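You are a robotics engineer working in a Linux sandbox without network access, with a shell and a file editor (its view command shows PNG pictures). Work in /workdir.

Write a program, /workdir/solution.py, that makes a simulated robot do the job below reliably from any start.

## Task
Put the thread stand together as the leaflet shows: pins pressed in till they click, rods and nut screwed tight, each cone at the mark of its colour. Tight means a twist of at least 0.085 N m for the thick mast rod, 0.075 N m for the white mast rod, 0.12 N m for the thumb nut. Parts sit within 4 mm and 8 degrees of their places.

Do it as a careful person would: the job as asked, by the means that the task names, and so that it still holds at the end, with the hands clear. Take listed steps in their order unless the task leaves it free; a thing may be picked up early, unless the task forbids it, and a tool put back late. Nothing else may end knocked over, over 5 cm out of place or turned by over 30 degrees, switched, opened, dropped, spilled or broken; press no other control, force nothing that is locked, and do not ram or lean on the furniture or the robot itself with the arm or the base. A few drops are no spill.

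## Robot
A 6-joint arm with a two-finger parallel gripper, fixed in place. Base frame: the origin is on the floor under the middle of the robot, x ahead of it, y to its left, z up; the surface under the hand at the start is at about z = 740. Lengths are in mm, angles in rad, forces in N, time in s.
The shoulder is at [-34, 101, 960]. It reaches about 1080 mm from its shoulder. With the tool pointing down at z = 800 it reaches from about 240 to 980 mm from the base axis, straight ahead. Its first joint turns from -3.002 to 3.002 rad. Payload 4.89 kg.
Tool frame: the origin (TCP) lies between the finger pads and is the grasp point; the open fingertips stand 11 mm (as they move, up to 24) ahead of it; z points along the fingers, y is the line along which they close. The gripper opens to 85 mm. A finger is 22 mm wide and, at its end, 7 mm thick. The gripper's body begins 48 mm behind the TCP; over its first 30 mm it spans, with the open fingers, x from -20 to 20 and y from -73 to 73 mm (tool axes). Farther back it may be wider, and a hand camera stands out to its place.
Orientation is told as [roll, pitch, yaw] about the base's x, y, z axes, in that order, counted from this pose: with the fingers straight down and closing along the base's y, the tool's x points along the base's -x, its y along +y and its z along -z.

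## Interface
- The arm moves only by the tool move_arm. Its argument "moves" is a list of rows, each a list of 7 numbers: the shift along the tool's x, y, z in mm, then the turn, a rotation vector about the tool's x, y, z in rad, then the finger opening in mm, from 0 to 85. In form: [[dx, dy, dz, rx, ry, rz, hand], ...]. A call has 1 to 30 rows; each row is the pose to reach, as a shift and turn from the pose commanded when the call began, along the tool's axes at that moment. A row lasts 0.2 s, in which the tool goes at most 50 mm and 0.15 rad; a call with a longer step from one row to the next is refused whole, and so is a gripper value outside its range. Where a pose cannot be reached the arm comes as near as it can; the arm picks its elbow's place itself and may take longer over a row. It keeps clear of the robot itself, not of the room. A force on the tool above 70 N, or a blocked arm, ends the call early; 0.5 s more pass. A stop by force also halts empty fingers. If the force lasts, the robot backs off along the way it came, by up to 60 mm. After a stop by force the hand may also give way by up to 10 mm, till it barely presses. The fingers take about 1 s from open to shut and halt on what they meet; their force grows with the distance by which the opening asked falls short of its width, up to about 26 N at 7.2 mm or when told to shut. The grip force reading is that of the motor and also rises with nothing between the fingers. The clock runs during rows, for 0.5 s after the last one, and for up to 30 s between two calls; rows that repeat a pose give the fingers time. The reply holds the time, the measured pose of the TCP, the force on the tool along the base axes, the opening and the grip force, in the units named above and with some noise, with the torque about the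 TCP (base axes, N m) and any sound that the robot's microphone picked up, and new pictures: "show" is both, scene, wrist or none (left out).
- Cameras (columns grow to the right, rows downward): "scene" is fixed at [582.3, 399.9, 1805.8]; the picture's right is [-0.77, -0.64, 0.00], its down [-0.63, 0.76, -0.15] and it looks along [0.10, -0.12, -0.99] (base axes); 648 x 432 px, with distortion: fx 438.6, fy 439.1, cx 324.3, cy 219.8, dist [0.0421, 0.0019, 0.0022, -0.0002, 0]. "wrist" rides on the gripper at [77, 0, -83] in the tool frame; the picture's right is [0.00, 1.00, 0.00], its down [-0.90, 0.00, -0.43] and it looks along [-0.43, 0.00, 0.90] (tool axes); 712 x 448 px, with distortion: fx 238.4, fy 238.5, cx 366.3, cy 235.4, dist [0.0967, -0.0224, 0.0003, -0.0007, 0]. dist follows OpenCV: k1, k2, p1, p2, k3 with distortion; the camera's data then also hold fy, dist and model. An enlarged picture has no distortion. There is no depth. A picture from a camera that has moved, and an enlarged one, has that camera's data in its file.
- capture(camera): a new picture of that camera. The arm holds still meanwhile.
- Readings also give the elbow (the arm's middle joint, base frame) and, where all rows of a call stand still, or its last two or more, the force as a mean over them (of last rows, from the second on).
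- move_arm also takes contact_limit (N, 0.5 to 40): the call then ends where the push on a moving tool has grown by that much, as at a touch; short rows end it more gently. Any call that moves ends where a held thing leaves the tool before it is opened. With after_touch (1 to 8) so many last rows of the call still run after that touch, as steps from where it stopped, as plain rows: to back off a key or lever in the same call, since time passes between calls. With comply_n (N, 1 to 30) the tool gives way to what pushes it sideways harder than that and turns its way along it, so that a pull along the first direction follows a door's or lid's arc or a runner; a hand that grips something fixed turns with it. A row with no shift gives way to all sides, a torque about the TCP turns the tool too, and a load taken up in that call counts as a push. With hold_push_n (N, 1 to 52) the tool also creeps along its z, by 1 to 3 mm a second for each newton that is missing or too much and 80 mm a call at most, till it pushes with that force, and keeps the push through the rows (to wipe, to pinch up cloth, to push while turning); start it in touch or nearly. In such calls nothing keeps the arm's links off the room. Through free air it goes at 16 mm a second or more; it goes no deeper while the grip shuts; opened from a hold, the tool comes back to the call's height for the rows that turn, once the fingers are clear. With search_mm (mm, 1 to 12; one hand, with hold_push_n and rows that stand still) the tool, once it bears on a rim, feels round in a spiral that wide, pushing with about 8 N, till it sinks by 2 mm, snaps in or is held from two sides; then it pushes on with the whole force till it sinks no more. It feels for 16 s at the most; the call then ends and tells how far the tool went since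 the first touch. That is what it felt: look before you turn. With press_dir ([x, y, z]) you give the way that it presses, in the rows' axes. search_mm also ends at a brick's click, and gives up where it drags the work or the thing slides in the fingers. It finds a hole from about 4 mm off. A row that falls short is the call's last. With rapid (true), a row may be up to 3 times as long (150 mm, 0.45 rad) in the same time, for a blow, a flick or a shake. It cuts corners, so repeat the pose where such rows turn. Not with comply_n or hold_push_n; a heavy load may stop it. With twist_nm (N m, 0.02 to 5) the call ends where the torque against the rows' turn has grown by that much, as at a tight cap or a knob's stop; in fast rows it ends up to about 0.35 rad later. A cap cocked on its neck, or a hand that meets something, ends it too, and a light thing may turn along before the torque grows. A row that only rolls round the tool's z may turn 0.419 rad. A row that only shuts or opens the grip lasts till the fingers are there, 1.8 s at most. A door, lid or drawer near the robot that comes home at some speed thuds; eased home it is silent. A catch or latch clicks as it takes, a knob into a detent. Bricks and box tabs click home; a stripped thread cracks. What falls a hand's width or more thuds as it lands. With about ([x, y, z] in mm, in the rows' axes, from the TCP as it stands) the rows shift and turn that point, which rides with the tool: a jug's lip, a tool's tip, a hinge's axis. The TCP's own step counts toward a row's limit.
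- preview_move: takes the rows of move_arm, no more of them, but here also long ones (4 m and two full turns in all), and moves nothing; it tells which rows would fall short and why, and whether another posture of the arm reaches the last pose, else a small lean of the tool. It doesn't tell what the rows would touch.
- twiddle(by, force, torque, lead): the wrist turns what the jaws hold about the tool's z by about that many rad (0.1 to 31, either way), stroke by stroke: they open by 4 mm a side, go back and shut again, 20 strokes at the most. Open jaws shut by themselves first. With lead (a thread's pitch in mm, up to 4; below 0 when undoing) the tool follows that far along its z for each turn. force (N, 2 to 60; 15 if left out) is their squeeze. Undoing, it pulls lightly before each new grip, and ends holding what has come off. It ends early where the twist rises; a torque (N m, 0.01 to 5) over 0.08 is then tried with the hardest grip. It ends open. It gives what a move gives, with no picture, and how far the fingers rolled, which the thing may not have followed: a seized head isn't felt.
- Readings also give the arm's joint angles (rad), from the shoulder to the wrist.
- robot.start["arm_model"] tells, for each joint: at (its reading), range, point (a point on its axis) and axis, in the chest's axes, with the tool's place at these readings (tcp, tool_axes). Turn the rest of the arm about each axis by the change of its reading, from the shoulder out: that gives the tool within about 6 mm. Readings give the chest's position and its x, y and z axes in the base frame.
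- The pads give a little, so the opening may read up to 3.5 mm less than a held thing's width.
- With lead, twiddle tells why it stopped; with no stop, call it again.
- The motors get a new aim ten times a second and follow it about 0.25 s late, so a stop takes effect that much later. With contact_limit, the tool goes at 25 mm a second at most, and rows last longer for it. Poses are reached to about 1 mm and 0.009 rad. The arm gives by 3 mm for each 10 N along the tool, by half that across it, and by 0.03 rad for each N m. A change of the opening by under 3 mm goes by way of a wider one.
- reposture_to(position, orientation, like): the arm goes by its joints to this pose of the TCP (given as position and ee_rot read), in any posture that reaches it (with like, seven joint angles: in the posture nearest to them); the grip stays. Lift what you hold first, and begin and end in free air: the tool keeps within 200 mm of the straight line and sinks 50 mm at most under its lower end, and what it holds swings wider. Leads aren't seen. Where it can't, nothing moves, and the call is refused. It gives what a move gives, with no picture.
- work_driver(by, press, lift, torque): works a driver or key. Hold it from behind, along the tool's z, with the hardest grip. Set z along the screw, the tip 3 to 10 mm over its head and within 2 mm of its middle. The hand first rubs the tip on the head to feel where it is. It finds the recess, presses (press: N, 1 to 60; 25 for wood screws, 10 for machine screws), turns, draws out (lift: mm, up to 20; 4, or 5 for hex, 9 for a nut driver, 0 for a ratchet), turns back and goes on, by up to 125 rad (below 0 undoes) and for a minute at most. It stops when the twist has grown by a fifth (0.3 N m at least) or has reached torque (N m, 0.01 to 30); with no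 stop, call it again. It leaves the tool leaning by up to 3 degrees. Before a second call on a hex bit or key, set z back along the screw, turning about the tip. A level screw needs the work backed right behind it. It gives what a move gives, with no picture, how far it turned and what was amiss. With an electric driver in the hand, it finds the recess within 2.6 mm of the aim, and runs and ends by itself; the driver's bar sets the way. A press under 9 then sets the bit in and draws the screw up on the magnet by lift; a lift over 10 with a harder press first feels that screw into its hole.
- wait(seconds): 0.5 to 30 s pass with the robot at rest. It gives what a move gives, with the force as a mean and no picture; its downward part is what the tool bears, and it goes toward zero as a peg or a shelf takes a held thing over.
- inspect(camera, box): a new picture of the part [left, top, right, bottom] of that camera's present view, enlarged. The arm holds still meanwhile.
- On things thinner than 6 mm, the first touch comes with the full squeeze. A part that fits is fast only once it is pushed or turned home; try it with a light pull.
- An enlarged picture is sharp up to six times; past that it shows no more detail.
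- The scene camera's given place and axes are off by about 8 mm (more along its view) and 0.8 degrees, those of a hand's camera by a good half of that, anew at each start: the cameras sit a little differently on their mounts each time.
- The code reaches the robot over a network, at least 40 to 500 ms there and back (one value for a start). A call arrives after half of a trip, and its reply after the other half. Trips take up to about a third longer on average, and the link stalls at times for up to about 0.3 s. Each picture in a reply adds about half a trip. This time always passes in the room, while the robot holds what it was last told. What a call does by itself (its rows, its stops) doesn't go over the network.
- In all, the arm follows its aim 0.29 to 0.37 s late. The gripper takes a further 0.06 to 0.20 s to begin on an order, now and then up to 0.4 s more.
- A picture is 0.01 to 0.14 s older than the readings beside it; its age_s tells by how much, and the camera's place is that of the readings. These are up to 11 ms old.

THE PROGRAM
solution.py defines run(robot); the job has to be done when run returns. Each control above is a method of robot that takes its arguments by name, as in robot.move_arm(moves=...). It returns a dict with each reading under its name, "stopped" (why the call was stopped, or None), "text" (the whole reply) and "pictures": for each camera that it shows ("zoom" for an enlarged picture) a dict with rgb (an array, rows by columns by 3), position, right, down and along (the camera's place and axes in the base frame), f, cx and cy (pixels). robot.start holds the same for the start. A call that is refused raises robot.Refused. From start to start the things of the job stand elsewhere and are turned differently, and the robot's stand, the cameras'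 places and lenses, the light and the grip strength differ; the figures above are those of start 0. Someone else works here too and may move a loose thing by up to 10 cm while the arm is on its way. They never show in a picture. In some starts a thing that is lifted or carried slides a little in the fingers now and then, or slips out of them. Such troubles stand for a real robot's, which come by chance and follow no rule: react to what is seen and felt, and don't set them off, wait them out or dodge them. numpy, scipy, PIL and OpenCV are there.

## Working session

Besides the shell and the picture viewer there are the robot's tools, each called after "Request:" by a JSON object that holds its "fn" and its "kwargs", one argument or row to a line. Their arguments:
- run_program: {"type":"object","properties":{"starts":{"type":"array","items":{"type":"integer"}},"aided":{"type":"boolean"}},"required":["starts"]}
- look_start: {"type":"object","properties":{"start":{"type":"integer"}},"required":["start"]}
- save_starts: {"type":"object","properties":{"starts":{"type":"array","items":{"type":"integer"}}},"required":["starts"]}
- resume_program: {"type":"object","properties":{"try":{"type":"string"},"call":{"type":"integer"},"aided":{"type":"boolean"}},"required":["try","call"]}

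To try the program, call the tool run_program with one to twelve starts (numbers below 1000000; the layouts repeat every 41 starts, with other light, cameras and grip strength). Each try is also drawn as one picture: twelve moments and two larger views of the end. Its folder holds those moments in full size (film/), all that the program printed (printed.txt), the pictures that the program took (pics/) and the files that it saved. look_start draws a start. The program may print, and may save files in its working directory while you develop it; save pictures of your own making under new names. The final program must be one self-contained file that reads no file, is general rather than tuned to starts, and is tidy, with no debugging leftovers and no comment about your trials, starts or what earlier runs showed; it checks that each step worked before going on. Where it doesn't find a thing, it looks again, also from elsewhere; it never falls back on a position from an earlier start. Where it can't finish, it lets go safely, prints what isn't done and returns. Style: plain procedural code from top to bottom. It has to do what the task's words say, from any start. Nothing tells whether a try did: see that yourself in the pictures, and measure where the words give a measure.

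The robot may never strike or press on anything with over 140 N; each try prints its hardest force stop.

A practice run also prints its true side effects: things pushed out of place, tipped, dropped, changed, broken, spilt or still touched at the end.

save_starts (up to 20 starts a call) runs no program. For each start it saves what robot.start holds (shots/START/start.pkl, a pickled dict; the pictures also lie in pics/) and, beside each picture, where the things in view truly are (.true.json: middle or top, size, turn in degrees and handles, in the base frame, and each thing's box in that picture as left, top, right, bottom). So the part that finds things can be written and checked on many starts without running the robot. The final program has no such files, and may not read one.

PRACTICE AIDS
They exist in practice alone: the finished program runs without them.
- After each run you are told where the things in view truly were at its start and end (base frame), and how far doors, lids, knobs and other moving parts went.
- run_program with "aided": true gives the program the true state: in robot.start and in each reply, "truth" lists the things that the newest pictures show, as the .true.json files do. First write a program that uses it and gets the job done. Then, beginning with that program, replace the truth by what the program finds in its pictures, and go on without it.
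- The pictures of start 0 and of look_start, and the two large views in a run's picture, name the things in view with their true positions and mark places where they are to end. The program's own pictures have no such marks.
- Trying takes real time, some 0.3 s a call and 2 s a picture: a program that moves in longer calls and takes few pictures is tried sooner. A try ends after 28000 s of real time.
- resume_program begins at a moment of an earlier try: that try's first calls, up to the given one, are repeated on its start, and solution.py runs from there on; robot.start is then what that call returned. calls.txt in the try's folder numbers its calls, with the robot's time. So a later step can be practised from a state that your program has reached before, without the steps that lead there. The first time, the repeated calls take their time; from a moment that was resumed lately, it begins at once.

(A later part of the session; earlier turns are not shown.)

```bash
cd /workdir && ./build.sh && python3 dev/lint.py; rm -rf tmp/src_final1; cp -r src tmp/src_final1; cat src/10_head.py src/20_arm.py src/25_shape.py src/30_camera.py
```

```text
2073 solution.py
unused top: []
attrs never read: set()
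long: []
"""Assemble the thread stand: thick rod, pins, holders, cones, white rod, guide ring, thumb nut.

Lengths are in mm and angles in rad. A hand pose is [x, y, z, yaw, tilt]: the fingers always
close along a level line, and a positive tilt points them away from the hand camera.
"""
from copy import copy
from itertools import combinations, product
from types import SimpleNamespace

import cv2
import numpy as np
from scipy import ndimage
from scipy.optimize import least_squares
from scipy.spatial.transform import Rotation

# ---------------------------------------------------------------- arm

SHOULDER = np.array([60.0, 0.0, 960.0])
UPPER_ARM, FOREARM, WRIST_SIDE, WRIST_LINK, WRIST_TO_TCP = 425.0, 392.0, 134.0, 100.0, 242.0
ROBOT_POLE = np.array([-80.0, -167.0, 960.0])
TOOL_DOWN = np.diag([-1.0, 1.0, -1.0])
UP = np.array([0.0, 0.0, 1.0])


class Trouble(Exception):
    """A step did not work out; the message says what was seen or felt."""


def wrap(angle, period=2 * np.pi):
    return (angle + period / 2) % period - period / 2


def heading(angle):
    return np.array([np.cos(angle), np.sin(angle), 0.0])


def bearing(vector):
    return np.arctan2(vector[1], vector[0])


def tool_axes(pose):
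    c, s, ct, st = np.cos(pose[3]), np.sin(pose[3]), np.cos(pose[4]), np.sin(pose[4])
    return np.array([[-c * ct, -s, c * st], [-s * ct, c, s * st], [-st, 0.0, -ct]])


def arm_links(pose):
    """Elbow, wrist joints and last joint angle for a pose, or None if it is out of reach."""
    axes = tool_axes(pose)
    wrist = pose[:3] - WRIST_TO_TCP * axes[:, 2]
    radius = np.hypot(*(wrist - SHOULDER)[:2])
    if radius < WRIST_SIDE + 60:
        return None
    swing = bearing(wrist - SHOULDER) - np.arcsin(WRIST_SIDE / radius)
    ahead, side = heading(swing), heading(swing + np.pi / 2)
    link = np.cross(side, axes[:, 2])
    if np.linalg.norm(link) < 0.35:
        return None
    link /= np.linalg.norm(link)
    corner = wrist + WRIST_LINK * link
    out, rise = (corner - SHOULDER) @ ahead, corner[2] - SHOULDER[2]
    span = np.hypot(out, rise)
    if not 150 < span < UPPER_ARM + FOREARM - 1.5 or (rise < -20 and out < 265):
        return None
    lift = np.arctan2(rise, out) + np.arccos(
        (span ** 2 + UPPER_ARM ** 2 - FOREARM ** 2) / (2 * span * UPPER_ARM))
    roll = np.arctan2(np.cross(link, axes[:, 0]) @ axes[:, 2], link @ axes[:, 0])
    roll = swing - pose[3] + wrap(roll - swing + pose[3])
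    if abs(roll) > 2.98 or not -2.3 < swing < 2.0:
        return None
    elbow_out = UPPER_ARM * np.cos(lift)
    pole_out, pole_side = (ROBOT_POLE - SHOULDER) @ ahead, (ROBOT_POLE - SHOULDER) @ side
    if (np.hypot(max(elbow_out - pole_out, pole_out - out, 0), pole_side) < 88
            or np.hypot(elbow_out - pole_out, max(33 - pole_side, pole_side - WRIST_SIDE, 0)) < 120):
        return None
    elbow = SHOULDER + elbow_out * ahead + UPPER_ARM * np.sin(lift) * UP
    return SimpleNamespace(elbow=elbow, forearm_end=corner - WRIST_SIDE * side, corner=corner,
                           wrist=wrist, roll=roll, stretch=span)


def natural_yaw(point):
    """The yaw with the last joint in the middle of its range: the camera is on the robot's side."""
    offset = np.asarray(point)[:2] - SHOULDER[:2]
    return bearing(offset) - np.arcsin(min(1.0, WRIST_SIDE / np.hypot(*offset)))


def hand_pose(point, yaw, tilt=0.0):
    middle = natural_yaw(point)
    return np.array([*point, middle + wrap(yaw - middle), tilt])


def note_reply(job, reply):
    job.reply = reply
    job.tcp = np.array(reply["position"], float)
    job.axes = Rotation.from_euler("xyz", reply["ee_rot"]).as_matrix() @ TOOL_DOWN
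    job.width = reply["gripper_width"]
    job.sounds += " ".join(line for line in reply["text"].split("\n") if line.startswith("heard"))
    if job.held:
        job.held.foot, job.held.axes = job.tcp + job.axes @ job.grip_foot, job.axes @ job.grip_axes


def note_grip(job):
    """Note where the held thing sits in the hand; the fingers centre it."""
    job.grip_foot, job.grip_axes = (job.held.foot - job.tcp) @ job.axes, job.axes.T @ job.held.axes
    job.grip_foot[1] = 0.0
    axis = job.grip_axes[:, 2]
    job.grip_axes = Rotation.from_rotvec(np.cross(axis, axis * [1, 0, 1])).as_matrix() @ job.grip_axes


def adopt_measured_pose(job):
    """Take the measured pose as the commanded one, after a call that chose its own end."""
    job.aim, job.aim_axes, job.trust = job.tcp.copy(), job.axes.copy(), 1
    swing, roll = job.reply["joint angles"][0], job.reply["joint angles"][6]
    yaw = bearing(job.axes[:, 1]) - np.pi / 2
    tilt = np.arctan2(job.axes[:, 2] @ heading(yaw), -job.axes[2, 2])
    job.pose = np.array([*job.tcp, swing - roll + wrap(yaw - swing + roll), tilt])


def check_held(job):
    """Raise if the fingers have shut on nothing."""
    mean_force(job, 1.0)
    if job.width < job.grip_width / 2:
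        lost, job.held = job.held, None
        lost.place = "unseen"
        set_fingers(job, 20)
        raise Trouble(f"the {lost.name} slipped out of the fingers")


def send_rows(job, poses, **options):
    """One call through these poses. Returns why it ended early, or None."""
    rows = [[*(job.aim_axes.T @ (pose[:3] - job.aim)),
             *Rotation.from_matrix(job.aim_axes.T @ tool_axes(pose)).as_rotvec(), job.opening]
            for pose in poses]
    first = job.pose
    note_reply(job, job.robot.move_arm(moves=np.round(rows, 4).tolist(), **options))
    stop = job.reply["stopped"]
    if not stop and "out of reach" in job.reply["text"]:
        stop = "out of reach"
    if job.held and (job.width < job.grip_width / 2 or "left the tool" in (stop or "")):
        adopt_measured_pose(job)
        check_held(job)
    if stop and "row's line" in stop and np.allclose(first[3:], poses[-1][3:], atol=0.02):
        way = poses[-1][:3] - first[:3]
        share = (job.tcp - first[:3]) @ way / max(way @ way, 1e-9)
        job.pose, job.trust = np.array([*(first[:3] + share * way), *poses[-1][3:]]), 3
    elif stop:
        adopt_measured_pose(job)
        return stop
    else:
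        job.pose = np.array(poses[-1], float)
    job.aim, job.aim_axes = job.pose[:3].copy(), tool_axes(job.pose)
    if not stop and np.linalg.norm(job.reply["wrist_force"]) < 2.5:
        job.trust = min(job.trust + 1, 12)
        slip = Rotation.from_matrix(job.axes @ job.aim_axes.T).as_rotvec()
        job.aim += (job.tcp - job.aim) / job.trust
        job.aim_axes = Rotation.from_rotvec(slip / job.trust).as_matrix() @ job.aim_axes
    return stop


def move(job, *waypoints, step=45.0, turn=0.13, settle=1, **options):
    """Go through the waypoints in straight lines, easing in and out of fast moves."""
    corners = np.array([job.pose, *waypoints], float)
    legs = np.diff(corners, axis=0)
    rows = np.maximum(np.linalg.norm(legs[:, :3], axis=1) / step, np.linalg.norm(legs[:, 3:], axis=1) / turn)
    marks = np.concatenate([[0.0], np.cumsum(rows + 1e-6)])
    count = max(1, int(np.ceil(marks[-1] - 0.01)))
    for part in np.array_split(np.arange(count), -(-count // 24)):
        shares = np.ones(len(part))
        if step > 10 and len(part) > 1:
            shares = np.concatenate([[0.35, 0.65], shares[2:], [0.65, 0.35]])
        at = (part[0] + np.cumsum(shares)) * marks[-1] / count
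        poses = list(np.stack([np.interp(at, marks, column) for column in corners.T], axis=1))
        stop = send_rows(job, poses + [poses[-1]] * settle, **options)
        if stop:
            return stop
    return None


def shifted(pose, shift):
    return pose + np.array([*shift, 0.0, 0.0])


def set_fingers(job, opening):
    job.opening = float(np.clip(opening, 0.0, 85.0))
    note_reply(job, job.robot.move_arm(moves=[[0, 0, 0, 0, 0, 0, job.opening]]))


def mean_force(job, seconds=0.6):
    note_reply(job, job.robot.wait(seconds=seconds))
    return np.array(job.reply.get("mean force", job.reply["wrist_force"]), float)


def fingertip_lead(opening):
    """How far the fingertips stand ahead of the TCP."""
    return np.sqrt(57.5 ** 2 - (opening / 2 - 5.7) ** 2) - 33.2


def hand_balls(opening):
    """Rows of x, y, z and radius, in tool axes, that cover the fingers, the gripper and the camera."""
    half, tip = opening / 2, fingertip_lead(opening)
    finger = [[x, half + y, tip - z, 0] for x in (-11, -4, 4, 11) for y in (0, 7.5) for z in (0, 9, 18, 27)]
    finger += [[x, half + 13.5, tip - z, 0] for x in (-7, 0, 7) for z in (5, 14, 23)]
    finger += [[x, half + y, tip - z, 7] for x in (-7, 7) for y, z in ((8, 37), (16, 45), (25, 51))]
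    finger += [[x, y, z, 8] for x in (-12, 12) for y, z in ((half + 8, tip - 45), (half / 2 + 10, tip / 2 - 61))]
    finger += [[x, y, z, 8] for x in (-6, 6) for y, z in (
        (half / 2 + 43, tip - 68), (58, tip - 88), (0.75 * half + 14, 0.8 * tip - 56), (0.75 * half + 30, tip - 61),
        (half / 2 + 27, 0.75 * tip - 65), (half / 4 + 42, tip - 80), (half / 4 + 26, tip / 2 - 76), (45, tip - 97))]
    middle = [[0, 0, -76, 22], [0, 0, -105, 39], [0, 0, -140, 41], [0, 0, -180, 43], [0, 0, -215, 46],
              [50, 0, -112, 22], [82, 0, -98, 26]]
    middle += [[*(32 * heading(angle))[:2], -89, 11] for angle in np.arange(12) * np.pi / 6]
    return np.array(finger + [[x, -y, z, r] for x, y, z, r in finger] + middle, float)


def arm_balls(pose, balls):
    """The hand's balls and those of the arm's links in the base frame, or None if out of reach."""
    links = arm_links(pose)
    if links is None:
        return None
    side = links.corner - links.forearm_end
    chain = [(links.wrist, 1.25 * links.corner - 0.25 * links.wrist, 58, 4), (links.corner, links.forearm_end, 58, 3),
             (1.12 * links.forearm_end - 0.12 * links.elbow, links.elbow, 56, 9),
             (links.elbow + side, SHOULDER + side, 66, 7), (links.elbow, links.elbow + side, 68, 2)]
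    rows = [np.column_stack([np.linspace(start, end, count), np.full(count, radius)])
            for start, end, radius, count in chain]
    return np.vstack([np.column_stack([pose[:3] + balls[:, :3] @ tool_axes(pose).T, balls[:, 3]]), *rows])


# ---------------------------------------------------------------- cameras

WOOD_CHROMA = np.array([0.28, -0.37])
TABLE_HEIGHT, SCENE_REACH = 740.0, 580.0


def make_view(picture, mount=np.zeros(6), whole=None, hand=None):
    """A picture with its camera's pose, corrected by a shift and a turn in the camera's own axes.
    An enlarged picture is told its whole picture, and one from the hand where the fingers are."""
    axes = np.stack([picture["right"], picture["down"], picture["along"]], axis=1)
    return SimpleNamespace(
        rgb=picture["rgb"], given=picture, centre=picture["position"] + axes @ mount[:3],
        axes=axes @ Rotation.from_rotvec(mount[3:]).as_matrix(),
        focal=np.array([picture["f"], picture.get("fy", picture["f"])]),
        middle=np.array([picture["cx"], picture["cy"]]) - 0.5, dist=picture.get("dist"),
        native_focal=(whole or picture)["f"], hand=hand, edges={}, tones=None, wood=None)


def project(view, points):
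    """Pixel columns and rows of points; points behind or far beside the camera land far outside."""
    local = (np.asarray(points, float) - view.centre) @ view.axes
    depth = np.maximum(local[..., 2], 1e-3)
    x, y = local[..., 0] / depth, local[..., 1] / depth
    if view.dist is not None:
        k1, k2, p1, p2, k3 = view.dist
        r2 = np.minimum(x * x + y * y, 3.2)
        gain = 1 + r2 * (k1 + r2 * (k2 + r2 * k3))
        x, y = (x * gain + 2 * p1 * x * y + p2 * (r2 + 2 * x * x),
                y * gain + 2 * p2 * x * y + p1 * (r2 + 2 * y * y))
    return np.clip(np.stack([x, y], axis=-1) * view.focal + view.middle, -2e4, 2e4)


def unproject(view, pixels, height):
    """Where the rays through these pixels meet the level plane at this height."""
    flat = (np.asarray(pixels, float).reshape(-1, 2) - view.middle) / view.focal
    if view.dist is not None:
        flat = cv2.undistortPoints(flat[:, None], np.eye(3), np.asarray(view.dist, float))[:, 0]
    rays = np.column_stack([flat, np.ones(len(flat))]) @ view.axes.T
    return view.centre + rays * ((height - view.centre[2]) / np.minimum(rays[:, 2], -1e-3))[:, None]


def sample(image, pixels):
    """Image values at pixel positions of any shape; zero outside the image."""
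    flat = np.asarray(pixels, np.float32).reshape(-1, 2)
    padded = np.zeros((-(-len(flat) // 1024) * 1024, 2), np.float32)
    padded[:len(flat)] = flat
    values = cv2.remap(image, padded.reshape(-1, 1024, 2), None, cv2.INTER_LINEAR)
    return values.reshape(-1, *image.shape[2:])[:len(flat)].reshape(pixels.shape[:-1] + image.shape[2:])


def in_picture(view, pixels, border=2):
    rows, columns = view.rgb.shape[:2]
    return np.all((pixels >= border) & (pixels <= np.array([columns, rows]) - 1 - border), axis=-1)


def level_grid(centre, half, cell):
    """Points of a square level grid; rows run along y and columns along x."""
    ticks = np.arange(-round(half / cell), round(half / cell) + 1) * cell
    x, y = np.meshgrid(centre[0] + ticks, centre[1] + ticks)
    return np.stack([x, y, np.full_like(x, centre[2])], axis=-1)


def log_colours(rgb):
    """Per pixel: log of red over green, log of blue over green, log of brightness."""
    linear = rgb.astype(np.float32) + 4.0
    logs = np.log(linear)
    return np.stack([logs[..., 0] - logs[..., 1], logs[..., 2] - logs[..., 1],
                     np.log(linear.mean(axis=-1))], axis=-1)


def wood_colour(rgb):
    """Log colour of the table top, as the most common colour near that of wood."""
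    logs = log_colours(rgb[::3, ::3]).reshape(-1, 3)
    logs = logs[logs[:, 2] > np.percentile(logs[:, 2], 50)]
    chroma = WOOD_CHROMA
    for radius in (0.32, 0.22, 0.15, 0.1, 0.07, 0.07):
        near = np.linalg.norm(logs[:, :2] - chroma, axis=1) < radius
        if near.any():
            chroma = np.median(logs[near, :2], axis=0)
    return np.array([*chroma, np.median(logs[near if near.any() else slice(None), 2])], np.float32)


def box_around(view, points, margin):
    """The picture box, of the picture's own shape and at most six times enlarged, that holds the points."""
    size = np.array(view.rgb.shape[1::-1], float)
    pixels = project(view, points)
    low, high = pixels.min(axis=0) - margin, pixels.max(axis=0) + margin
    extent = size * np.clip(((high - low) / size).max(), 1 / 6, 1.0)
    corner = np.clip((low + high - extent) / 2, 0, size - extent)
    return [int(round(value)) for value in (*corner, *(corner + extent))]


def hand_view(job, pose=None):
    """The hand camera's view, without a new picture, for the present or a planned pose."""
    tcp, axes = (job.tcp, job.axes) if pose is None else (pose[:3], tool_axes(pose))
    view = make_view(job.hand_picture, job.mount)
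    turn = axes @ job.hand_picture_axes.T
    view.centre, view.axes = tcp + turn @ (view.centre - job.hand_picture_tcp), turn @ view.axes
    return view


def take_hand_picture(job, points=None, margin=12):
    """A picture from the hand camera, enlarged about the points if there are any."""
    if points is None:
        picture = job.robot.capture(camera="wrist")["pictures"]["wrist"]
    else:
        box = box_around(hand_view(job), points, margin)
        picture = job.robot.inspect(camera="wrist", box=box)["pictures"]["zoom"]
    view = make_view(picture, job.mount, job.hand_picture, (job.tcp, job.axes, job.width))
    view.wood = job.hand_wood
    return view


def take_scene_mosaic(job, zoom=3):
    """One sharp picture of the table, always of the same frame, joined from enlarged tiles."""
    whole = make_view(job.robot.start["pictures"]["scene"])
    size = np.array(whole.rgb.shape[1::-1])
    half = whole.focal * SCENE_REACH / (whole.centre[2] - TABLE_HEIGHT)
    low, high = (np.clip(whole.middle + side * half, 0, size).astype(int) for side in (-1, 1))
    tile = size // zoom + 8
    counts = np.maximum(np.ceil((high - low - 8) / (tile - 8)), 1).astype(int)
    joined = dict(whole.given, f=whole.focal[0] * zoom, cx=(whole.given["cx"] - low[0]) * zoom,
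                  cy=(whole.given["cy"] - low[1]) * zoom, dist=None)
    joined["fy"] = joined["f"]
    shape = tuple(int(n) for n in (high - low) * zoom)
    total, weight = np.zeros((shape[1], shape[0], 3), np.float32), np.zeros(shape[::-1], np.float32)
    for left in np.linspace(low[0], max(low[0], high[0] - tile[0]), counts[0]):
        for top in np.linspace(low[1], max(low[1], high[1] - tile[1]), counts[1]):
            corner = np.minimum([left, top], size - tile).astype(int)
            box = [*corner.tolist(), *(corner + tile).tolist()]
            part = job.robot.inspect(camera="scene", box=box)["pictures"]["zoom"]
            scale = joined["f"] / part["f"]
            warp = np.array([[scale, 0, joined["cx"] - 0.5 - scale * (part["cx"] - 0.5)],
                             [0, scale, joined["cy"] - 0.5 - scale * (part["cy"] - 0.5)]])
            feather = np.minimum(ndimage.distance_transform_cdt(np.pad(np.ones(part["rgb"].shape[:2]), 1))[1:-1, 1:-1],
                                 20).astype(np.float32)
            total += cv2.warpAffine(part["rgb"] * feather[..., None], warp, shape)
            weight += cv2.warpAffine(feather, warp, shape)
    joined["rgb"] = np.round(total / np.maximum(weight, 1e-6)[..., None]).astype(np.uint8)
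    view = make_view(joined, job.scene_mount, whole.given)
    view.wood, view.arm_pose = wood_colour(view.rgb), job.pose
    return view
```

```bash
cd /workdir && cat src/35_things.py src/40_calibrate.py
```

```text
# ---------------------------------------------------------------- things and their outlines

COLOURS = ("red", "green", "blue")
SOCKET_RADIUS, DOT_RADIUS, BASE_HEIGHT = 52.0, 84.0, 16.0
RACK_HOLES = [(-100.0, "pin"), (-55.0, "pin"), (-10.0, "pin"), (45.0, "thick rod"), (100.0, "white rod")]
RACKED, RACK_FLOOR = ("pin", "thick rod", "white rod"), 5.0
WALL_GAP, LEAFLET_HEIGHT = 22.0, 270.0
THIRDS = np.arange(3) * 2 * np.pi / 3


def make_shape(slices, rims, lines=(), bulk=(), stretch=0.0):
    """A turned shape. Slices are [bottom, top, bottom radius, top radius]; rims are level circles
    [x, y, height, radius]; lines are straight edges; bulk is further room that the thing takes."""
    return SimpleNamespace(slices=np.array(slices, float), rims=rims, lines=lines, stretch=stretch,
                           bulk=np.array([*slices, *bulk], float), height=max(row[1] for row in slices))


BASE_MARKS = [(*(distance * heading(angle))[:2], BASE_HEIGHT, radius) for angle in THIRDS
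              for distance, radius in ((SOCKET_RADIUS, 12.3), (DOT_RADIUS, 5.0))]
RING_EYES = [(*(50.7 * heading(angle))[:2], 6, 4.1) for angle in np.arange(6) * np.pi / 3]
RING_SPOKES = [[distance * heading(angle) + side * heading(angle + np.pi / 2) + 6 * UP for distance in (15, 43)]
               for angle in THIRDS for side in (-1.1, 1.1)]
RING_WIRE = [[radius * heading((corner + end) * np.pi / 9) + 6 * UP for end in (0, 1)]
             for corner in range(18) for radius in (44.5, 47.5)]
SHAPES = {
    "base": make_shape([[0, 14, 92, 92], [14, 16, 92, 90], [16, 28, 3, 3]], [(0, 0, 14, 92), *BASE_MARKS]),
    "rack": make_shape([[0, 20, 25, 25]], [], stretch=110.0, lines=[
        [(-125, side, 18), (125, side, 18)] for side in (-25, 25)] + [
        [(end, -25, 18), (end, 25, 18)] for end in (-125, 125)]),
    "pin": make_shape([[2, 68, 4, 4], [0, 2, 2.4, 4], [68, 70, 4, 2.4]],
                      [(0, 0, 0, 2.4), (0, 0, 1.8, 3.9), (0, 0, 70, 2.4)]),
    "thick rod": make_shape([[0, 84.6, 9, 9], [84.6, 97, 2.9, 2.9]],
                            [(0, 0, 0.6, 9), (0, 0, 85, 8.25), (0, 0, 97, 1.8)]),
    "white rod": make_shape([[0, 74.6, 8, 8], [74.6, 96, 2.9, 2.9]],
                            [(0, 0, 0.6, 8), (0, 0, 75, 7.25), (0, 0, 96, 1.8)]),
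    "holder": make_shape([[0, 9, 15.8, 15.4], [9, 31, 15.4, 12.1], [31, 36, 12.1, 9.6]],
                         [(0, 0, 0, 5.9), (0, 0, 0.5, 15.65), (0, 0, 36, 9.45), (0, 0, 36, 5.9),
                          (0, 0, 34.3, 4.35)]),
    "cone": make_shape([[0, 3, 26, 26], [3, 11, 21, 21], [11, 76, 25.2, 19.6], [76, 79, 19.6, 18],
                        [79, 85, 12.2, 11.7]],
                       [(0, 0, 0.5, 26), (0, 0, 11.3, 25.2), (0, 0, 79, 18), (0, 0, 80, 12.2), (0, 0, 85, 11.6),
                        (0, 0, 85, 8.4)]),
    "ring": make_shape([[0, 12, 12.5, 12.5]], [(0, 0, 12, 12.2), (0, 0, 12, 3.5), *RING_EYES],
                       lines=RING_SPOKES + RING_WIRE, bulk=[[4, 8, 57, 57]]),
    "nut": make_shape([[0, 4.5, 7.5, 7.5], [4.5, 15, 12.9, 12.9], [15, 16, 12.9, 11.8]],
                      [(0, 0, 0, 3.9), (0, 0, 0.3, 7.3), (0, 0, 5, 12.85), (0, 0, 16, 11.8), (0, 0, 16, 3.35)]),
}


def turned(yaw):
    return Rotation.from_rotvec(yaw * UP).as_matrix()


def leaning(yaw, lean):
    """Axes that lean from the upright toward a heading."""
    return Rotation.from_rotvec(lean * heading(yaw + np.pi / 2)).as_matrix()


class Thing:
    """A thing stands on its foot and points along the last of its axes.
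    Its place is "unseen", "loose", "held", "seated" (on the stand) or "done"."""

    def __init__(self, kind, foot, axes=np.eye(3), colour=None, place="loose"):
        self.kind, self.colour, self.shape = kind, colour, SHAPES[kind]
        self.name = f"{colour} {kind}" if colour else kind
        self.foot, self.axes, self.place = np.array(foot, float), np.array(axes), place
        self.first_foot, self.tried_grasps = self.foot, []


def point_on(thing, height):
    return thing.foot + height * thing.axes[:, 2]


def middle_of(thing):
    return point_on(thing, thing.shape.height / 2)


def height_span(thing):
    """The heights of a thing's lowest and highest points."""
    centres = thing.foot[2] + thing.shape.bulk[:, :2] * thing.axes[2, 2]
    rises = thing.shape.bulk[:, 2:] * np.hypot(*thing.axes[:2, 2])
    return (centres - rises).min(), (centres + rises).max()


def hull_of(thing, slices):
    """Points on the surface of these slices of a thing."""
    return thing.foot + np.array([
        radius * heading(angle) + height * UP for bottom, top, bottom_radius, top_radius in slices
        for height, radius in np.linspace((bottom, bottom_radius), (top, top_radius), 3)
        for angle in np.linspace(0, 2 * np.pi, 4 + int(radius / 3), endpoint=False)]) @ thing.axes.T


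def gaps_to(thing, points, slices):
    """Distances from the points to these slices of a thing; below zero inside."""
    local = (points - thing.foot) @ thing.axes
    spread = np.hypot(np.maximum(np.abs(local[..., 0]) - thing.shape.stretch, 0), local[..., 1])
    gaps = np.inf
    for bottom, top, bottom_radius, top_radius in slices:
        beside = spread - np.interp(local[..., 2], (bottom, top), (bottom_radius, top_radius))
        beyond = np.maximum(bottom - local[..., 2], local[..., 2] - top)
        gaps = np.minimum(gaps, np.hypot(np.maximum(beside, 0), np.maximum(beyond, 0))
                          + np.minimum(np.maximum(beside, beyond), 0))
    return gaps


def in_base_frame(thing, outline):
    return np.hstack([thing.foot + outline[:, :3] @ thing.axes.T, outline[:, 3:] @ thing.axes.T])


def circle_outline(rim, spacing):
    x, y, height, radius = rim
    angles = np.linspace(0, 2 * np.pi, int(np.clip(2 * np.pi * radius / spacing, 16, 72)), endpoint=False)
    c, s = np.cos(angles), np.sin(angles)
    return np.column_stack([x + radius * c, y + radius * s, np.full_like(c, height), -s, c, 0 * c])


def outline_of(thing, view, spacing=2.0, sides=True):
    """Rows of a point and a tangent, in the base frame, along the thing's edges as the camera sees them."""
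    eye = (view.centre - thing.foot) @ thing.axes
    lines = list(thing.shape.lines)
    for bottom, top, bottom_radius, top_radius in thing.shape.slices:
        level = bottom_radius + (top_radius - bottom_radius) * (eye[2] - bottom) / (top - bottom)
        if sides and not thing.shape.stretch and abs(level) < 0.95 * np.hypot(*eye[:2]):
            for side in (-1, 1):
                way = heading(bearing(eye) + side * np.arccos(level / np.hypot(*eye[:2])))
                lines.append([bottom_radius * way + bottom * UP, top_radius * way + top * UP])
    rows = [circle_outline(rim, spacing) for rim in thing.shape.rims]
    for start, end in np.array(lines, float).reshape(-1, 2, 3):
        seen = np.linalg.norm(np.cross(end - start, eye - start)) / np.linalg.norm(eye - start)
        count = int(np.clip(seen / spacing, 1, 40))
        points = start + np.outer((np.arange(count) + 0.5) / count, end - start)
        rows.append(np.hstack([points, np.tile((end - start) / np.linalg.norm(end - start), (count, 1))]))
    return in_base_frame(thing, np.vstack(rows))


def behind_hand(view, points):
    """Which of the points the fingers and their links hide from the hand camera."""
    tcp, axes, opening = view.hand
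    sight = points - view.centre
    lengths = np.linalg.norm(sight, axis=1)[:, None]
    rays = view.centre + sight[:, None] * np.minimum(np.arange(60, 150, 1.5) / lengths, 1)[..., None]
    x, y, z = np.moveaxis((rays - tcp) @ axes, -1, 0)
    out, back = np.abs(y) - opening / 2, fingertip_lead(opening) - z
    return (((np.abs(x) < 12) & (out > -0.5) & (out < 9) & (back > -1))
            | ((np.abs(x) < 10) & (out > 0) & (out < 15) & (back > 18))
            | ((np.abs(x) < 18) & (out > np.minimum(-0.5, (44 - back) * opening / 85)) & (back > 36)
               & (out < 1.1 * back - 29) & (np.abs(y) < 74))
            | ((np.abs(x) < 22) & (np.abs(y) < 70) & (z < -52))).any(axis=1)


def visible_part(outline, view, things):
    """The outline's rows that are in the picture and hidden neither by the things nor by the hand."""
    outline = outline[in_picture(view, project(view, outline[:, :3]), 4)]
    sight = view.centre - outline[:, :3]
    sight /= np.linalg.norm(sight, axis=1)[:, None]
    rays = outline[:, None, :3] + sight[:, None] * np.geomspace(1.5, 200, 56)[:, None]
    hidden = behind_hand(view, outline[:, :3]) if view.hand else np.zeros(len(outline), bool)
    for thing in things:
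        if len(outline) and np.linalg.norm(thing.foot - outline[0, :3]) < 350:
            hidden |= (gaps_to(thing, rays, thing.shape.slices) < -0.35).any(axis=1)
    return outline[~hidden]


def edge_map(view, blur):
    """Per pixel, the colour gradients' structure tensor, scaled so that a faint edge gives about one."""
    if blur not in view.edges:
        mix = np.float32([[1.3, -1.3, 0], [0, -1.3, 1.3], [1 / 3, 1 / 3, 1 / 3]])
        tones = cv2.GaussianBlur(view.rgb.astype(np.float32) @ mix.T, (0, 0), blur)
        faint = (cv2.GaussianBlur(tones[..., 2], (0, 0), 5 * blur)[..., None] + 12) * np.float32(0.014 / blur)
        across, down = (cv2.Sobel(tones, cv2.CV_32F, *order, scale=0.125) / faint for order in ((1, 0), (0, 1)))
        view.edges[blur] = np.stack([(a * b).sum(axis=-1) for a, b in
                                     ((across, across), (across, down), (down, down))], axis=-1)
    return view.edges[blur]


def edge_strength(edges, pixels, normals):
    """How much the colour changes along the normals at these pixels, less its change across them."""
    xx, xy, yy = np.moveaxis(sample(edges, pixels), -1, 0)
    nx, ny = normals[..., 0], normals[..., 1]
    along = xx * nx * nx + 2 * xy * nx * ny + yy * ny * ny
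    return np.sqrt(np.maximum(along - 2 * (xx + yy - along), 0))


def displaced(outline, pivot, motion):
    turn = Rotation.from_rotvec(motion[3:]).as_matrix()
    return np.hstack([pivot + (outline[:, :3] - pivot) @ turn.T + motion[:3], outline[:, 3:] @ turn.T])


def displace(thing, pivot, motion):
    turn = Rotation.from_rotvec(motion[3:]).as_matrix()
    thing.foot, thing.axes = pivot + turn @ (thing.foot - pivot) + motion[:3], turn @ thing.axes


def outline_in_picture(view, outline):
    pixels = project(view, outline[:, :3])
    tangents = project(view, outline[:, :3] + 0.2 * outline[:, 3:]) - pixels
    return pixels, tangents[:, ::-1] * [1, -1] / (np.linalg.norm(tangents, axis=1)[:, None] + 1e-9)


def edge_scores(view, outline, pivot, motions, blur):
    """For each of many small motions about the pivot, how much of the outline then lies on edges."""
    few = outline[::-(-len(outline) // 120)]
    sweeps = np.eye(6)[:, None, :3] + np.cross(np.eye(6)[:, None, 3:], few[:, :3] - pivot)
    strength = edge_strength(edge_map(view, blur), project(view, few[:, :3] + np.tensordot(motions, sweeps, 1)),
                             outline_in_picture(view, few)[1])
    return (strength / (strength + 1.5)).mean(axis=1)


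def fit_outline(view, outline, pivot, freedoms):
    """Move an outline onto the picture's edges. Each freedom is a shift and a turn about the pivot, as
    large as it may be. Returns the motion found and the share of the outline that lies on an edge."""
    if len(outline) < 10:
        return np.zeros(6), 0.0
    freedoms = np.array(freedoms, float)
    pixel = np.median(np.linalg.norm(outline[:, :3] - view.centre, axis=1)) / view.focal[0]
    grain = float(np.clip(np.round(view.focal[0] / view.native_focal * 0.3, 1), 0.8, 1.6))
    sweeps = freedoms[:2, None, :3] + np.cross(freedoms[:2, None, 3:], outline[:, :3] - pivot)
    reach = np.linalg.norm(sweeps, axis=2).max(axis=1)
    coarse = max(grain, 0.5 * np.round(max(0.5, reach.max() / 40) / pixel / 0.5))
    steps = [np.linspace(-1, 1, 2 * int(np.ceil(size / (coarse * pixel))) + 1) for size in reach]
    trials = np.stack(np.meshgrid(*steps), axis=-1).reshape(-1, 2)
    scores = edge_scores(view, outline, pivot, trials @ freedoms[:2], coarse)
    amounts = np.zeros(len(freedoms))
    amounts[:2] = trials[np.argmax(scores - 0.02 * (trials ** 2).sum(axis=1))]
    tolerance = max(0.45 / pixel, grain)
    for span in (4.0, 2.5, 1.5, 1.5):
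        pixels, normals = outline_in_picture(view, displaced(outline, pivot, amounts @ freedoms))
        offsets = np.linspace(-span, span, 25) * tolerance
        strength = edge_strength(edge_map(view, grain), pixels[:, None] + offsets[:, None] * normals[:, None],
                                 normals[:, None])
        left, middle, right = strength[:, :-2], strength[:, 1:-1], strength[:, 2:]
        merit = middle / (middle + 1.5) * ((middle > left) & (middle >= right))
        best = np.argmax(merit * np.exp(-(offsets[1:-1] / span / tolerance) ** 2), axis=1)
        left, middle, right, merit = (a[np.arange(len(best)), best] for a in (left, middle, right, merit))
        found = offsets[best + 1] + (offsets[1] - offsets[0]) * np.clip(
            (right - left) / (4 * middle - 2 * left - 2 * right + 1e-9), -0.5, 0.5)
        for _ in range(3):
            def misses(values):
                moved = project(view, displaced(outline, pivot, values @ freedoms)[:, :3])
                return (np.sum((moved - pixels) * normals, axis=1) - found) / tolerance
            miss = misses(amounts)
            slopes = np.column_stack([(misses(amounts + 1e-3 * unit) - miss) / 1e-3 for unit in np.eye(len(amounts))])
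            weights = merit / (1 + (1.2 * miss / span) ** 2)
            amounts -= np.linalg.solve(slopes.T @ (weights[:, None] * slopes) + 2 * np.eye(len(amounts)),
                                       slopes.T @ (weights * miss) + 2 * amounts)
    return amounts @ freedoms, float(np.mean((np.abs(misses(amounts)) < 1) * np.clip(merit / 0.5, 0, 1)))


def shift_by(vector):
    return [*vector, 0, 0, 0]


def turn_by(vector):
    return [0, 0, 0, *vector]


def level_freedoms(reach, turn=0.0):
    return [shift_by((reach, 0, 0)), shift_by((0, reach, 0)), turn_by(turn * UP)]


def lean_freedoms(angle):
    return [turn_by((angle, 0, 0)), turn_by((0, angle, 0))]


def fit_things(view, things, freedoms, others=(), pivot=None, **detail):
    """Move things as one body onto their edges in the picture. Returns the share of edges found."""
    pivot = things[0].foot.copy() if pivot is None else pivot
    outline = visible_part(np.vstack([outline_of(thing, view, **detail) for thing in things]),
                           view, [*things, *others])
    motion, quality = fit_outline(view, outline, pivot, freedoms)
    for thing in things:
        displace(thing, pivot, motion)
    return quality


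def solve_mount(views, base):
    """The hand camera's error on its mount and the base's true place, from views of the base's marks.
    Returns the mount, and how far the marks then miss, in mm; the base is moved."""
    values = np.array([0, 0, 0, 0, 0, 0, *base.foot, bearing(base.axes[:, 0])])
    for reach in (25.0, 5.0):
        sightings = []
        for raw in views:
            view = make_view(raw.given, values[:6], {"f": raw.native_focal}, raw.hand)
            view.edges = raw.edges
            seen = Thing("base", values[6:9], turned(values[9]))
            for size in (reach, 5.0):
                fit_things(view, [seen], level_freedoms(size, 0.05) + [[0, 0, 12, 0, 0, 0]])
            for mark in BASE_MARKS:
                middle = seen.foot + seen.axes @ mark[:3]
                outline = visible_part(in_base_frame(seen, circle_outline(mark, 1.0)), view, [])
                motion, quality = fit_outline(view, outline, middle, level_freedoms(3.0))
                if quality > 0.6 and len(outline) > 4 * mark[3]:
                    sightings.append((raw.given, mark[:3], project(view, middle + motion[:3])))
        if len(sightings) < 15:
            return values[:6], np.inf

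        def misses(trial):
            rows = [trial[:6] / [60, 60, 60, 0.1, 0.1, 0.1]]
            for picture, mark, pixel in sightings:
                view, point = make_view(picture, trial[:6]), trial[6:9] + turned(trial[9]) @ mark
                rows.append((project(view, point) - pixel) / view.focal * np.linalg.norm(point - view.centre))
            return np.concatenate(rows)
        solution = least_squares(misses, values, loss="soft_l1", f_scale=0.15, x_scale="jac")
        values = solution.x
    base.foot, base.axes = values[6:9], turned(values[9])
    return values[:6], float(np.percentile(np.abs(solution.fun[6:]), 80))
```

```bash
cd /workdir && cat src/45_find.py src/50_clear.py
```

```text
# ---------------------------------------------------------------- finding things

# Log colours against the wood's: red over green, blue over green, and the tolerance.
TINTS = {"red": (0.92, 0.2, 0.36), "green": (-0.71, -0.2, 0.3), "blue": (-0.49, 0.85, 0.27), "wood": (0, 0, 0.1),
         "white": (-0.13, 0.2, 0.075), "steel": (-0.13, 0.32, 0.16), "black": (-0.1, 0.3, 0.22)}
SURE_MATCH, CLOSE_MATCH, TABLE_REACH = 0.5, 0.68, 620.0


def likeness(view, points, tint):
    """From 0 to 1, how much the picture shows this tint at the points."""
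    if view.tones is None:
        view.tones = log_colours(cv2.GaussianBlur(view.rgb, (0, 0), 0.9))
    pixels = project(view, points)
    tones = sample(view.tones, pixels) - view.wood
    alike = np.clip(1.5 - np.linalg.norm(tones[..., :2] - TINTS[tint][:2], axis=-1) / TINTS[tint][2], 0, 1)
    light = tones[..., 2]
    shade = {"black": -0.55 - light, "white": light + 0.45, "steel": light + 1.05}.get(tint, light + 2.2)
    return (alike * np.clip(shade / 0.3, 0, 1) * in_picture(view, pixels)).astype(np.float32)


def best_spots(grid, scores, apart, count):
    peaks = np.flatnonzero((scores == ndimage.maximum_filter(scores, apart)) & (scores > 0.03))
    return grid.reshape(-1, 3)[peaks[np.argsort(-scores.ravel()[peaks])[:count]]]


def ring_kernel(bands, cell):
    """A kernel that adds up the means over rings [inner radius, outer radius, weight]."""
    radii = np.linalg.norm(level_grid((0, 0, 0), max(band[1] for band in bands), cell), axis=-1)
    masks = [(radii >= inner) & (radii <= outer) for inner, outer, _ in bands]
    return sum(band[2] * mask / mask.sum() for band, mask in zip(bands, masks)).astype(np.float32)


def carry(things, old, new):
    """Move things as their base has moved from one pose to another."""
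    turn = turned(bearing(new.axes[:, 0]) - bearing(old.axes[:, 0]))
    for thing in things:
        thing.foot, thing.axes = new.foot + turn @ (thing.foot - old.foot), turn @ thing.axes
    return things


def find_base(view, middle, half, table, stand=()):
    """The base, found as a white disc with its three colours in their places, or None.
    The stand is the base as last seen and the parts on it."""
    grid = level_grid([*middle[:2], table + BASE_HEIGHT], half, 3.0)
    scores = cv2.filter2D(likeness(view, grid, "white"), -1, ring_kernel([(0, 88, 1), (98, 116, -1)], 3.0))
    yaws = np.radians(np.arange(0, 360, 2.0))
    found = []
    for spot in best_spots(grid, scores, 25, 4):
        base = Thing("base", spot - BASE_HEIGHT * UP)
        rim = visible_part(in_base_frame(base, circle_outline(base.shape.rims[0], 3.0)), view, [])
        base.foot += fit_outline(view, rim, base.foot, level_freedoms(25) + [[0, 0, 12, 0, 0, 0]])[0][:3]
        marks = 0
        for colour, third in zip(COLOURS, THIRDS):
            ways = np.stack([heading(yaw + third) for yaw in yaws])
            has_cone = any(thing.colour == colour for thing in stand)
            height, radii = (65, [32, 37, 67, 72]) if has_cone else (BASE_HEIGHT, [42, 62, 82, 84, 86])
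            points = point_on(base, height) + ways[:, None] * np.array(radii)[:, None]
            marks = marks + likeness(view, points, colour).mean(axis=1) / 3
        marks = ndimage.gaussian_filter1d(marks, 1.0, mode="wrap")
        base.axes = turned(yaws[np.argmax(marks)])
        load = carry([copy(thing) for thing in stand], stand[0], base)[1:] if stand else []
        if load:
            fit_things(view, [base, *load], level_freedoms(5, 0.4)[::-1])
        quality = fit_things(view, [base], level_freedoms(5, 0.05) + [[0, 0, 12, 0, 0, 0]], load)
        found.append((marks.max() + quality, base))
    score, base = max(found, key=lambda pair: pair[0], default=(0, None))
    return base if score > 0.75 else None


def spoke_yaw(view, middle):
    yaws = np.radians(np.arange(0, 120, 2.0))
    ways = np.stack([heading(yaw + third) for yaw in yaws for third in THIRDS])
    points = middle + 6 * UP + ways[:, None] * np.linspace(18, 40, 12)[:, None]
    return yaws[np.argmax(likeness(view, points, "steel").reshape(len(yaws), -1).mean(axis=1))]


def find_standing(view, kind, colour, middle, half, floor):
    """Things of a kind that may stand at this height within a square, each with its match, best first."""
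    shape = SHAPES[kind]
    radius = shape.slices[:, 2].max()
    tint, height, bands = {
        "cone": (colour, 45, [(0, 22, 1), (48, 60, -0.5)]),
        "holder": ("black", 18, [(0, 13, 1), (24, 32, -0.7)]),
        "nut": ("black", 11, [(0, 11, 1), (19, 27, -0.7)]),
        "ring": ("steel", 7, [(0, 11, 0.4), (44, 48, 1), (20, 38, -0.7), (58, 64, -0.7)]),
    }.get(kind, ("steel", shape.slices[0, 1], [(0, radius, 1), (radius + 5, radius + 12, -0.7)]))
    grid = level_grid([*middle[:2], floor + height], half, 2.0)
    scores = cv2.filter2D(likeness(view, grid, tint), -1, ring_kernel(bands, 2.0))
    found = []
    for spot in best_spots(grid, scores, 15, 14 if tint == "black" else 5):
        thing = Thing(kind, spot - height * UP, colour=colour)
        if kind == "ring":
            thing.axes = turned(spoke_yaw(view, thing.foot))
        for reach in (radius * 0.6 + 3, 3.0):
            quality = fit_things(view, [thing], level_freedoms(reach, 0.1 if kind == "ring" else 0))
        found.append((quality, thing))
    return sorted(found, key=lambda pair: -pair[0])


def rack_parts(rack):
    return [Thing(kind, rack.foot + rack.axes @ [offset, 0, RACK_FLOOR]) for offset, kind in RACK_HOLES]


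def find_rack(view, middle, half, table, allowed):
    """The pin block, found by the row of steel tops that stand in it, or None."""
    cell, tops = 2.0, {}
    for kind in RACKED:
        _, height, radius, _ = SHAPES[kind].slices[0]
        grid = level_grid([*middle[:2], table + RACK_FLOOR + height], half, cell)
        kernel = ring_kernel([(0, radius - 1, 1), (radius + 4, radius + 12, -1)], cell)
        scores = cv2.filter2D(likeness(view, grid, "steel"), -1, kernel)
        tops[kind] = cv2.dilate(np.clip(scores, 0, 0.5), np.ones((3, 3)))
    yaws = np.radians(np.arange(0, 360, 2.0))
    best, best_yaw = np.zeros(grid.shape[:2], np.float32), np.zeros(grid.shape[:2])
    for yaw in yaws:
        row = np.array([np.roll(tops[kind], np.round(-offset / cell * heading(yaw)[1::-1]).astype(int), (0, 1))
                        for offset, kind in RACK_HOLES])
        scores = row.mean(axis=0) + row.min(axis=0)
        best_yaw[scores > best] = yaw
        best = np.maximum(best, scores)
    found = []
    for spot in best_spots(grid, best, 15, 12):
        row, column = np.round((spot - grid[0, 0])[1::-1] / cell).astype(int)
        rack = Thing("rack", [*spot[:2], table], turned(best_yaw[row, column]))
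        if allowed(rack.foot):
            found.append((fit_things(view, [rack, *rack_parts(rack)], level_freedoms(5, 0.03)), rack))
    quality, rack = max(found, key=lambda pair: pair[0], default=(0, None))
    return rack if quality > 0.35 else None


def polygon_sides(grid, mask, shortest):
    """The long sides of a mask's convex hull: start, end and outward normal."""
    hull = cv2.approxPolyDP(cv2.convexHull(cv2.findNonZero(mask.astype(np.uint8))), 2.5, True)[:, 0]
    corners = grid[hull[:, 1], hull[:, 0]]
    for start, end in zip(corners, np.roll(corners, -1, axis=0)):
        if np.linalg.norm(end - start) > shortest:
            normal = heading(bearing(end - start) + np.pi / 2)
            yield start, end, normal * np.sign(normal @ (start - corners.mean(axis=0)))


def map_room(job, view):
    """Note the table's top, its bare spots, and the walls and leaflets as sets of planes."""
    grid = level_grid([*job.base.foot[:2], job.table], 750, 4.0)
    wood = ndimage.binary_opening(likeness(view, grid, "wood") > 0.5, iterations=2)
    patches = ndimage.label(wood)[0]
    wood = patches == np.argmax(np.bincount(patches[wood]))
    inland = ndimage.distance_transform_edt(ndimage.binary_closing(wood, iterations=1)) * 4.0
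    job.bare_spots = grid[::4, ::4][inland[::4, ::4] > 45]
    job.barriers, job.table_sides = [], []
    for start, end, normal in polygon_sides(grid, wood, 60):
        beyond = np.linspace(start, end, 20) + 45 * normal
        seen = in_picture(view, project(view, beyond), 6)
        if seen.mean() > 0.5 and likeness(view, beyond[seen], "white").mean() < 0.3:
            job.table_sides.append([*normal, -normal @ start])
            if np.linalg.norm(end - start) > 250 and normal @ (start - SHOULDER) > 350:
                job.barriers.append(np.array([[*-normal, normal @ start + WALL_GAP]]))
    paper = (likeness(view, grid, "white") > 0.5) & (np.linalg.norm(grid - job.base.foot, axis=-1) > 110)
    sheets, count = ndimage.label(ndimage.binary_opening(ndimage.binary_fill_holes(
        ndimage.binary_closing(paper, iterations=2)), iterations=3))
    for sheet in (sheets == label for label in range(1, count + 1)):
        sides = [(np.linalg.norm(end - start) * normal @ heading(bearing(job.base.foot - (start + end) / 2)),
                  start, end, normal) for start, end, normal in polygon_sides(grid, sheet, 60)
                 if likeness(view, np.linspace(start, end, 20) + 20 * normal, "wood").mean() > 0.5]
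        if sheet.sum() > 400 and sides:
            _, start, end, normal = max(sides, key=lambda side: side[0])
            along, face = heading(bearing(end - start)), 0.81 * normal + 0.59 * UP
            front = grid[sheet & ((grid - start) @ normal > -25)] @ along
            if all(np.dot(side[:3], start + end) / 2 + side[3] < -40 for side in job.table_sides):
                job.barriers.append(np.array([
                    [*face, -face @ start - 4], [*along, -front.max() - 4], [*-along, front.min() - 4],
                    [*normal, -normal @ start], [*UP, -job.table - LEAFLET_HEIGHT]]))


def barrier_gaps(barriers, points):
    """How far the points are from the nearest wall or leaflet, at the least."""
    return np.min([np.full(points.shape[:-1], 1e3)] + [(points @ planes[:, :3].T + planes[:, 3]).max(axis=-1)
                                                       for planes in barriers], axis=0)


def on_table(job, point):
    return (all(np.dot(side[:3], point) + side[3] < 5 for side in job.table_sides)
            and barrier_gaps(job.barriers, np.array([*point[:2], job.table + 1])) > 5)


def overlaps(thing, others):
    return any(gaps_to(other, point_on(thing, thing.shape.height / 2), other.shape.bulk) < 3 for other in others)


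def known_things(job, *but):
    return [thing for thing in job.things if thing.place != "unseen" and thing not in but]


def behind_arm(view, pose, points):
    """Which of the points the arm hides from the scene camera."""
    balls = arm_balls(pose, hand_balls(85))
    sight = (points - view.centre) / np.linalg.norm(points - view.centre, axis=1)[:, None]
    return (np.linalg.norm(np.cross(sight[:, None], balls[:, :3] - view.centre), axis=2) - balls[:, 3]).min(axis=1) < 15


def spot_rack(job, view):
    rack = find_rack(view, job.base.foot, TABLE_REACH, job.table,
                     lambda foot: on_table(job, foot) and np.linalg.norm(foot - job.base.foot) > 105)
    for seen in [rack, *rack_parts(rack)] if rack else []:
        note_sighting(job, seen)


def note_sighting(job, seen):
    for thing in job.things:
        if thing.name == seen.name and thing.place == "unseen":
            thing.foot, thing.first_foot, thing.axes, thing.place = seen.foot, seen.foot, seen.axes, "loose"
            return


def likely_parts(job, view, middle, half):
    """What a picture of a square of the table may show of the parts whose place is not known, best first."""
    wanted = dict.fromkeys((thing.kind, thing.colour) for thing in job.things
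                           if thing.place == "unseen" and thing.kind != "rack")
    found = [pair for kind, colour in wanted
             for pair in find_standing(view, kind, colour, middle, half, job.table + RACK_FLOOR * (kind in RACKED))]
    for quality, seen in sorted(found, key=lambda pair: -pair[0]):
        if (quality > 0.35 and on_table(job, seen.foot) and not overlaps(seen, known_things(job))
                and any(thing.name == seen.name and thing.place == "unseen" for thing in job.things)):
            yield seen


def spot_from_above(job, view):
    for seen in likely_parts(job, view, job.base.foot, TABLE_REACH):
        if not behind_arm(view, view.arm_pose, seen.foot[None])[0]:
            note_sighting(job, seen)


# ---------------------------------------------------------------- keeping clear

ROOMY, TIGHT, OVER_PARTS = 14.0, 3.0, 104.0
ROOM_TO_SLIDE = 8.0


def moving_balls(job):
    """The balls of the hand and of what it holds, in tool axes."""
    if not job.held:
        return hand_balls(max(job.opening, job.width))
    hull = hull_of(Thing(job.held.kind, job.grip_foot, job.grip_axes), job.held.shape.bulk)
    return np.vstack([hand_balls(job.grip_width), np.column_stack([hull, np.zeros(len(hull))])])


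def path_gaps(job, path, balls, things):
    """The least gaps to the table, the barriers and each thing along a path, or None if it is out of reach."""
    poses = [path[-1]]
    for start, end in zip(path, path[1:]):
        count = int(max(np.linalg.norm((end - start)[:3]) / 18, np.linalg.norm((end - start)[3:]) / 0.12)) + 1
        poses += list(np.linspace(start, end, count, endpoint=False))
    if any(arm_links(pose) is None for pose in poses):
        return None
    placed = np.vstack([arm_balls(pose, balls) for pose in poses])
    points, radii = placed[:, :3], placed[:, 3]
    gaps = [(points[:, 2] - radii).min() - job.table, (barrier_gaps(job.barriers, points) - radii).min()]
    for thing in things:
        near = np.linalg.norm(points - thing.foot, axis=1) - radii < 170
        gaps.append((gaps_to(thing, points[near], thing.shape.bulk) - radii[near]).min(initial=1e3))
    return np.array(gaps)


def roomiest(job, options, balls, things, spare=0.0):
    """Of pairs of a cost and a path, the path that costs least once narrow gaps are counted in, or None.
    It keeps the spare room from the loose parts."""
    least = [0.5, TIGHT] + [0.5 if thing in (job.base, job.rack) else TIGHT + spare * (thing.place == "loose")
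                            for thing in things]
    best, best_cost = None, np.inf
    for cost, path in sorted(options, key=lambda option: option[0]):
        gaps = path_gaps(job, path, balls, things) if cost < best_cost else None
        if gaps is not None and (gaps > least).all():
            cost += np.linalg.norm(np.maximum(ROOMY - gaps[1:], 0))
            if cost < best_cost:
                best, best_cost = path, cost
    return best


def relocated(pose, point):
    """The pose at another point, with the last joint turned no differently."""
    return np.array([*point, pose[3] + natural_yaw(point) - natural_yaw(pose), pose[4]])


def within_reach(pose):
    """The pose, drawn toward the middle of the arm's range as far as that takes."""
    middle = [*(SHOULDER + 550 * heading(bearing(pose[:3] - SHOULDER)))[:2], pose[2]]
    trials = (relocated(pose, point) for point in np.linspace(pose[:3], middle, 80))
    return next((trial for trial in trials if arm_links(trial) is not None), pose)


def lifted(pose, balls, height):
    """The pose, raised till nothing that moves with the hand is lower than the height."""
    lowest = (pose[2] + balls[:, :3] @ tool_axes(pose)[2] - balls[:, 3]).min()
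    return within_reach(shifted(pose, max(0.0, height - lowest) * UP))


def go(job, *waypoints, **options):
    stop = move(job, *waypoints, **options)
    if stop:
        raise Trouble("the hand met something on its way" if "force" in stop else f"the arm stopped: {stop}")


def is_at(job, pose):
    return np.abs((pose - job.pose) * [1, 1, 1, 100, 100]).max() <= 1.0


def go_gently(job, pose):
    """A slow move that ends at a touch, for wherever the hand is down among the things.
    A load that comes off feels like a touch too, so only a touch that bars the way ends it for good."""
    halts = 0
    while not is_at(job, pose):
        start = job.tcp
        if move(job, pose, step=5.0, contact_limit=6):
            halts += 1 if np.linalg.norm(job.tcp - start) < 3 else 0.4
        if halts >= 3:
            raise Trouble("the hand met something on its way")


def plan_way(job, goal):
    """The waypoints of the lowest way to the goal that is roomy, or else of the roomiest that is clear."""
    balls, things = moving_balls(job), known_things(job, job.held)
    ends = [path_gaps(job, [pose], balls, things) for pose in (within_reach(job.pose), goal)]
    if ends[0] is None or ends[1] is None or ends[1][:2].min() < 0:
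        raise Trouble("the place is out of reach")
    spare = ROOM_TO_SLIDE if job.held else 0.0
    wanted, narrow = np.minimum(np.minimum(*ends) - 1.5, ROOMY + spare), []
    ways = product((0, 25, 50, 85, 125, 180), (0, 0.15, 0.4, 1), (520, 780))
    for extra, share, radius in sorted(ways, key=lambda way: way[0] + 150 * way[1] + 0.2 * way[2]):
        hub = SHOULDER + radius * heading(bearing(job.base.foot - SHOULDER))
        tops = [lifted(pose, balls, job.table + OVER_PARTS + spare + extra) for pose in (job.pose, goal)]
        way = [tops[0], *(relocated(top, top[:3] + share * (hub - top[:3]) * [1, 1, 0]) for top in tops), tops[1]]
        gaps = path_gaps(job, [within_reach(job.pose), *way, goal], balls, things)
        if gaps is not None and (gaps >= wanted).all():
            return way
        if gaps is not None and (gaps >= np.minimum(wanted, 0)).all():
            crossing = path_gaps(job, way, balls, things)
            if (crossing >= np.minimum(wanted, TIGHT)).all():
                narrow.append((np.linalg.norm(np.maximum(wanted - [gaps, crossing], 0)), way))
    if not narrow:
        raise Trouble("there is no clear way for the arm")
    return min(narrow, key=lambda pair: pair[0])[1]


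def travel(job, goal):
    """Rise till the hand passes over the parts, cross over by a clear way and come down at the goal."""
    top, *across = plan_way(job, goal)
    go_gently(job, top)
    for waypoint in across:
        if not is_at(job, waypoint):
            go(job, waypoint, step=35.0 if job.held else 45.0)
    go_gently(job, goal)


def parking_pose(job, tried_yaw=np.inf):
    """Where the arm, drawn in and high, hides least of the table from the scene camera."""
    view = make_view(job.robot.start["pictures"]["scene"])
    middle = unproject(view, view.middle, TABLE_HEIGHT)[0]
    spots = level_grid(middle, 450, 45).reshape(-1, 3)
    weights = np.exp(-np.sum((spots - middle) ** 2, axis=1) / 300.0 ** 2)
    poses = [drawn_in_pose(job, bearing(middle - SHOULDER) + angle) for angle in np.arange(-1.8, 1.81, 0.2)]
    return min((pose for pose in poses if pose is not None and abs(pose[3] - tried_yaw) > 0.7),
               key=lambda pose: weights[behind_arm(view, pose, spots)].sum() + 0.1 * abs(pose[3] - job.pose[3]))


def drawn_in_pose(job, angle, farthest=500):
    """The hand high up and as near to the shoulder as the robot's post allows at this bearing, or None."""
    points = [[*(SHOULDER + radius * heading(angle))[:2], job.table + 300] for radius in np.arange(430, farthest, 10)]
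    poses = [hand_pose(point, natural_yaw(point)) for point in points]
    return next((pose for pose in poses if arm_links(pose) is not None), None)


def unfold(job):
    """If the arm leans over backward, raise it and bring it round into the posture that the other moves count on."""
    swing, lift = job.reply["joint angles"][:2]
    for angle in np.linspace(swing, job.parking[3], 5).tolist() if lift < -1.0 else ():
        point = SHOULDER + turned(angle) @ [450, WRIST_SIDE, 360]
        note_reply(job, job.robot.reposture_to(position=point.tolist(), orientation=[0, 0, angle],
                                               like=[angle, 0, 0, 1.1, 1.1, np.pi / 2, 0]))
        adopt_measured_pose(job)


def swing_to(job, point):
    """Draw the arm in and swing it round toward a point."""
    farthest = max(500, np.hypot(*(job.tcp - SHOULDER)[:2]))
    angles = np.linspace(bearing(job.tcp - SHOULDER), bearing(point[:3] - SHOULDER), 60)
    poses = [drawn_in_pose(job, angle, farthest) for angle in angles]
    go(job, *(pose for pose in poses if pose is not None))


def draw_back(job):
    """Take the hand up and in, from wherever it is among the things."""
    travel(job, drawn_in_pose(job, np.clip(bearing(job.base.foot - SHOULDER), -1.4, 1.9)))
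```

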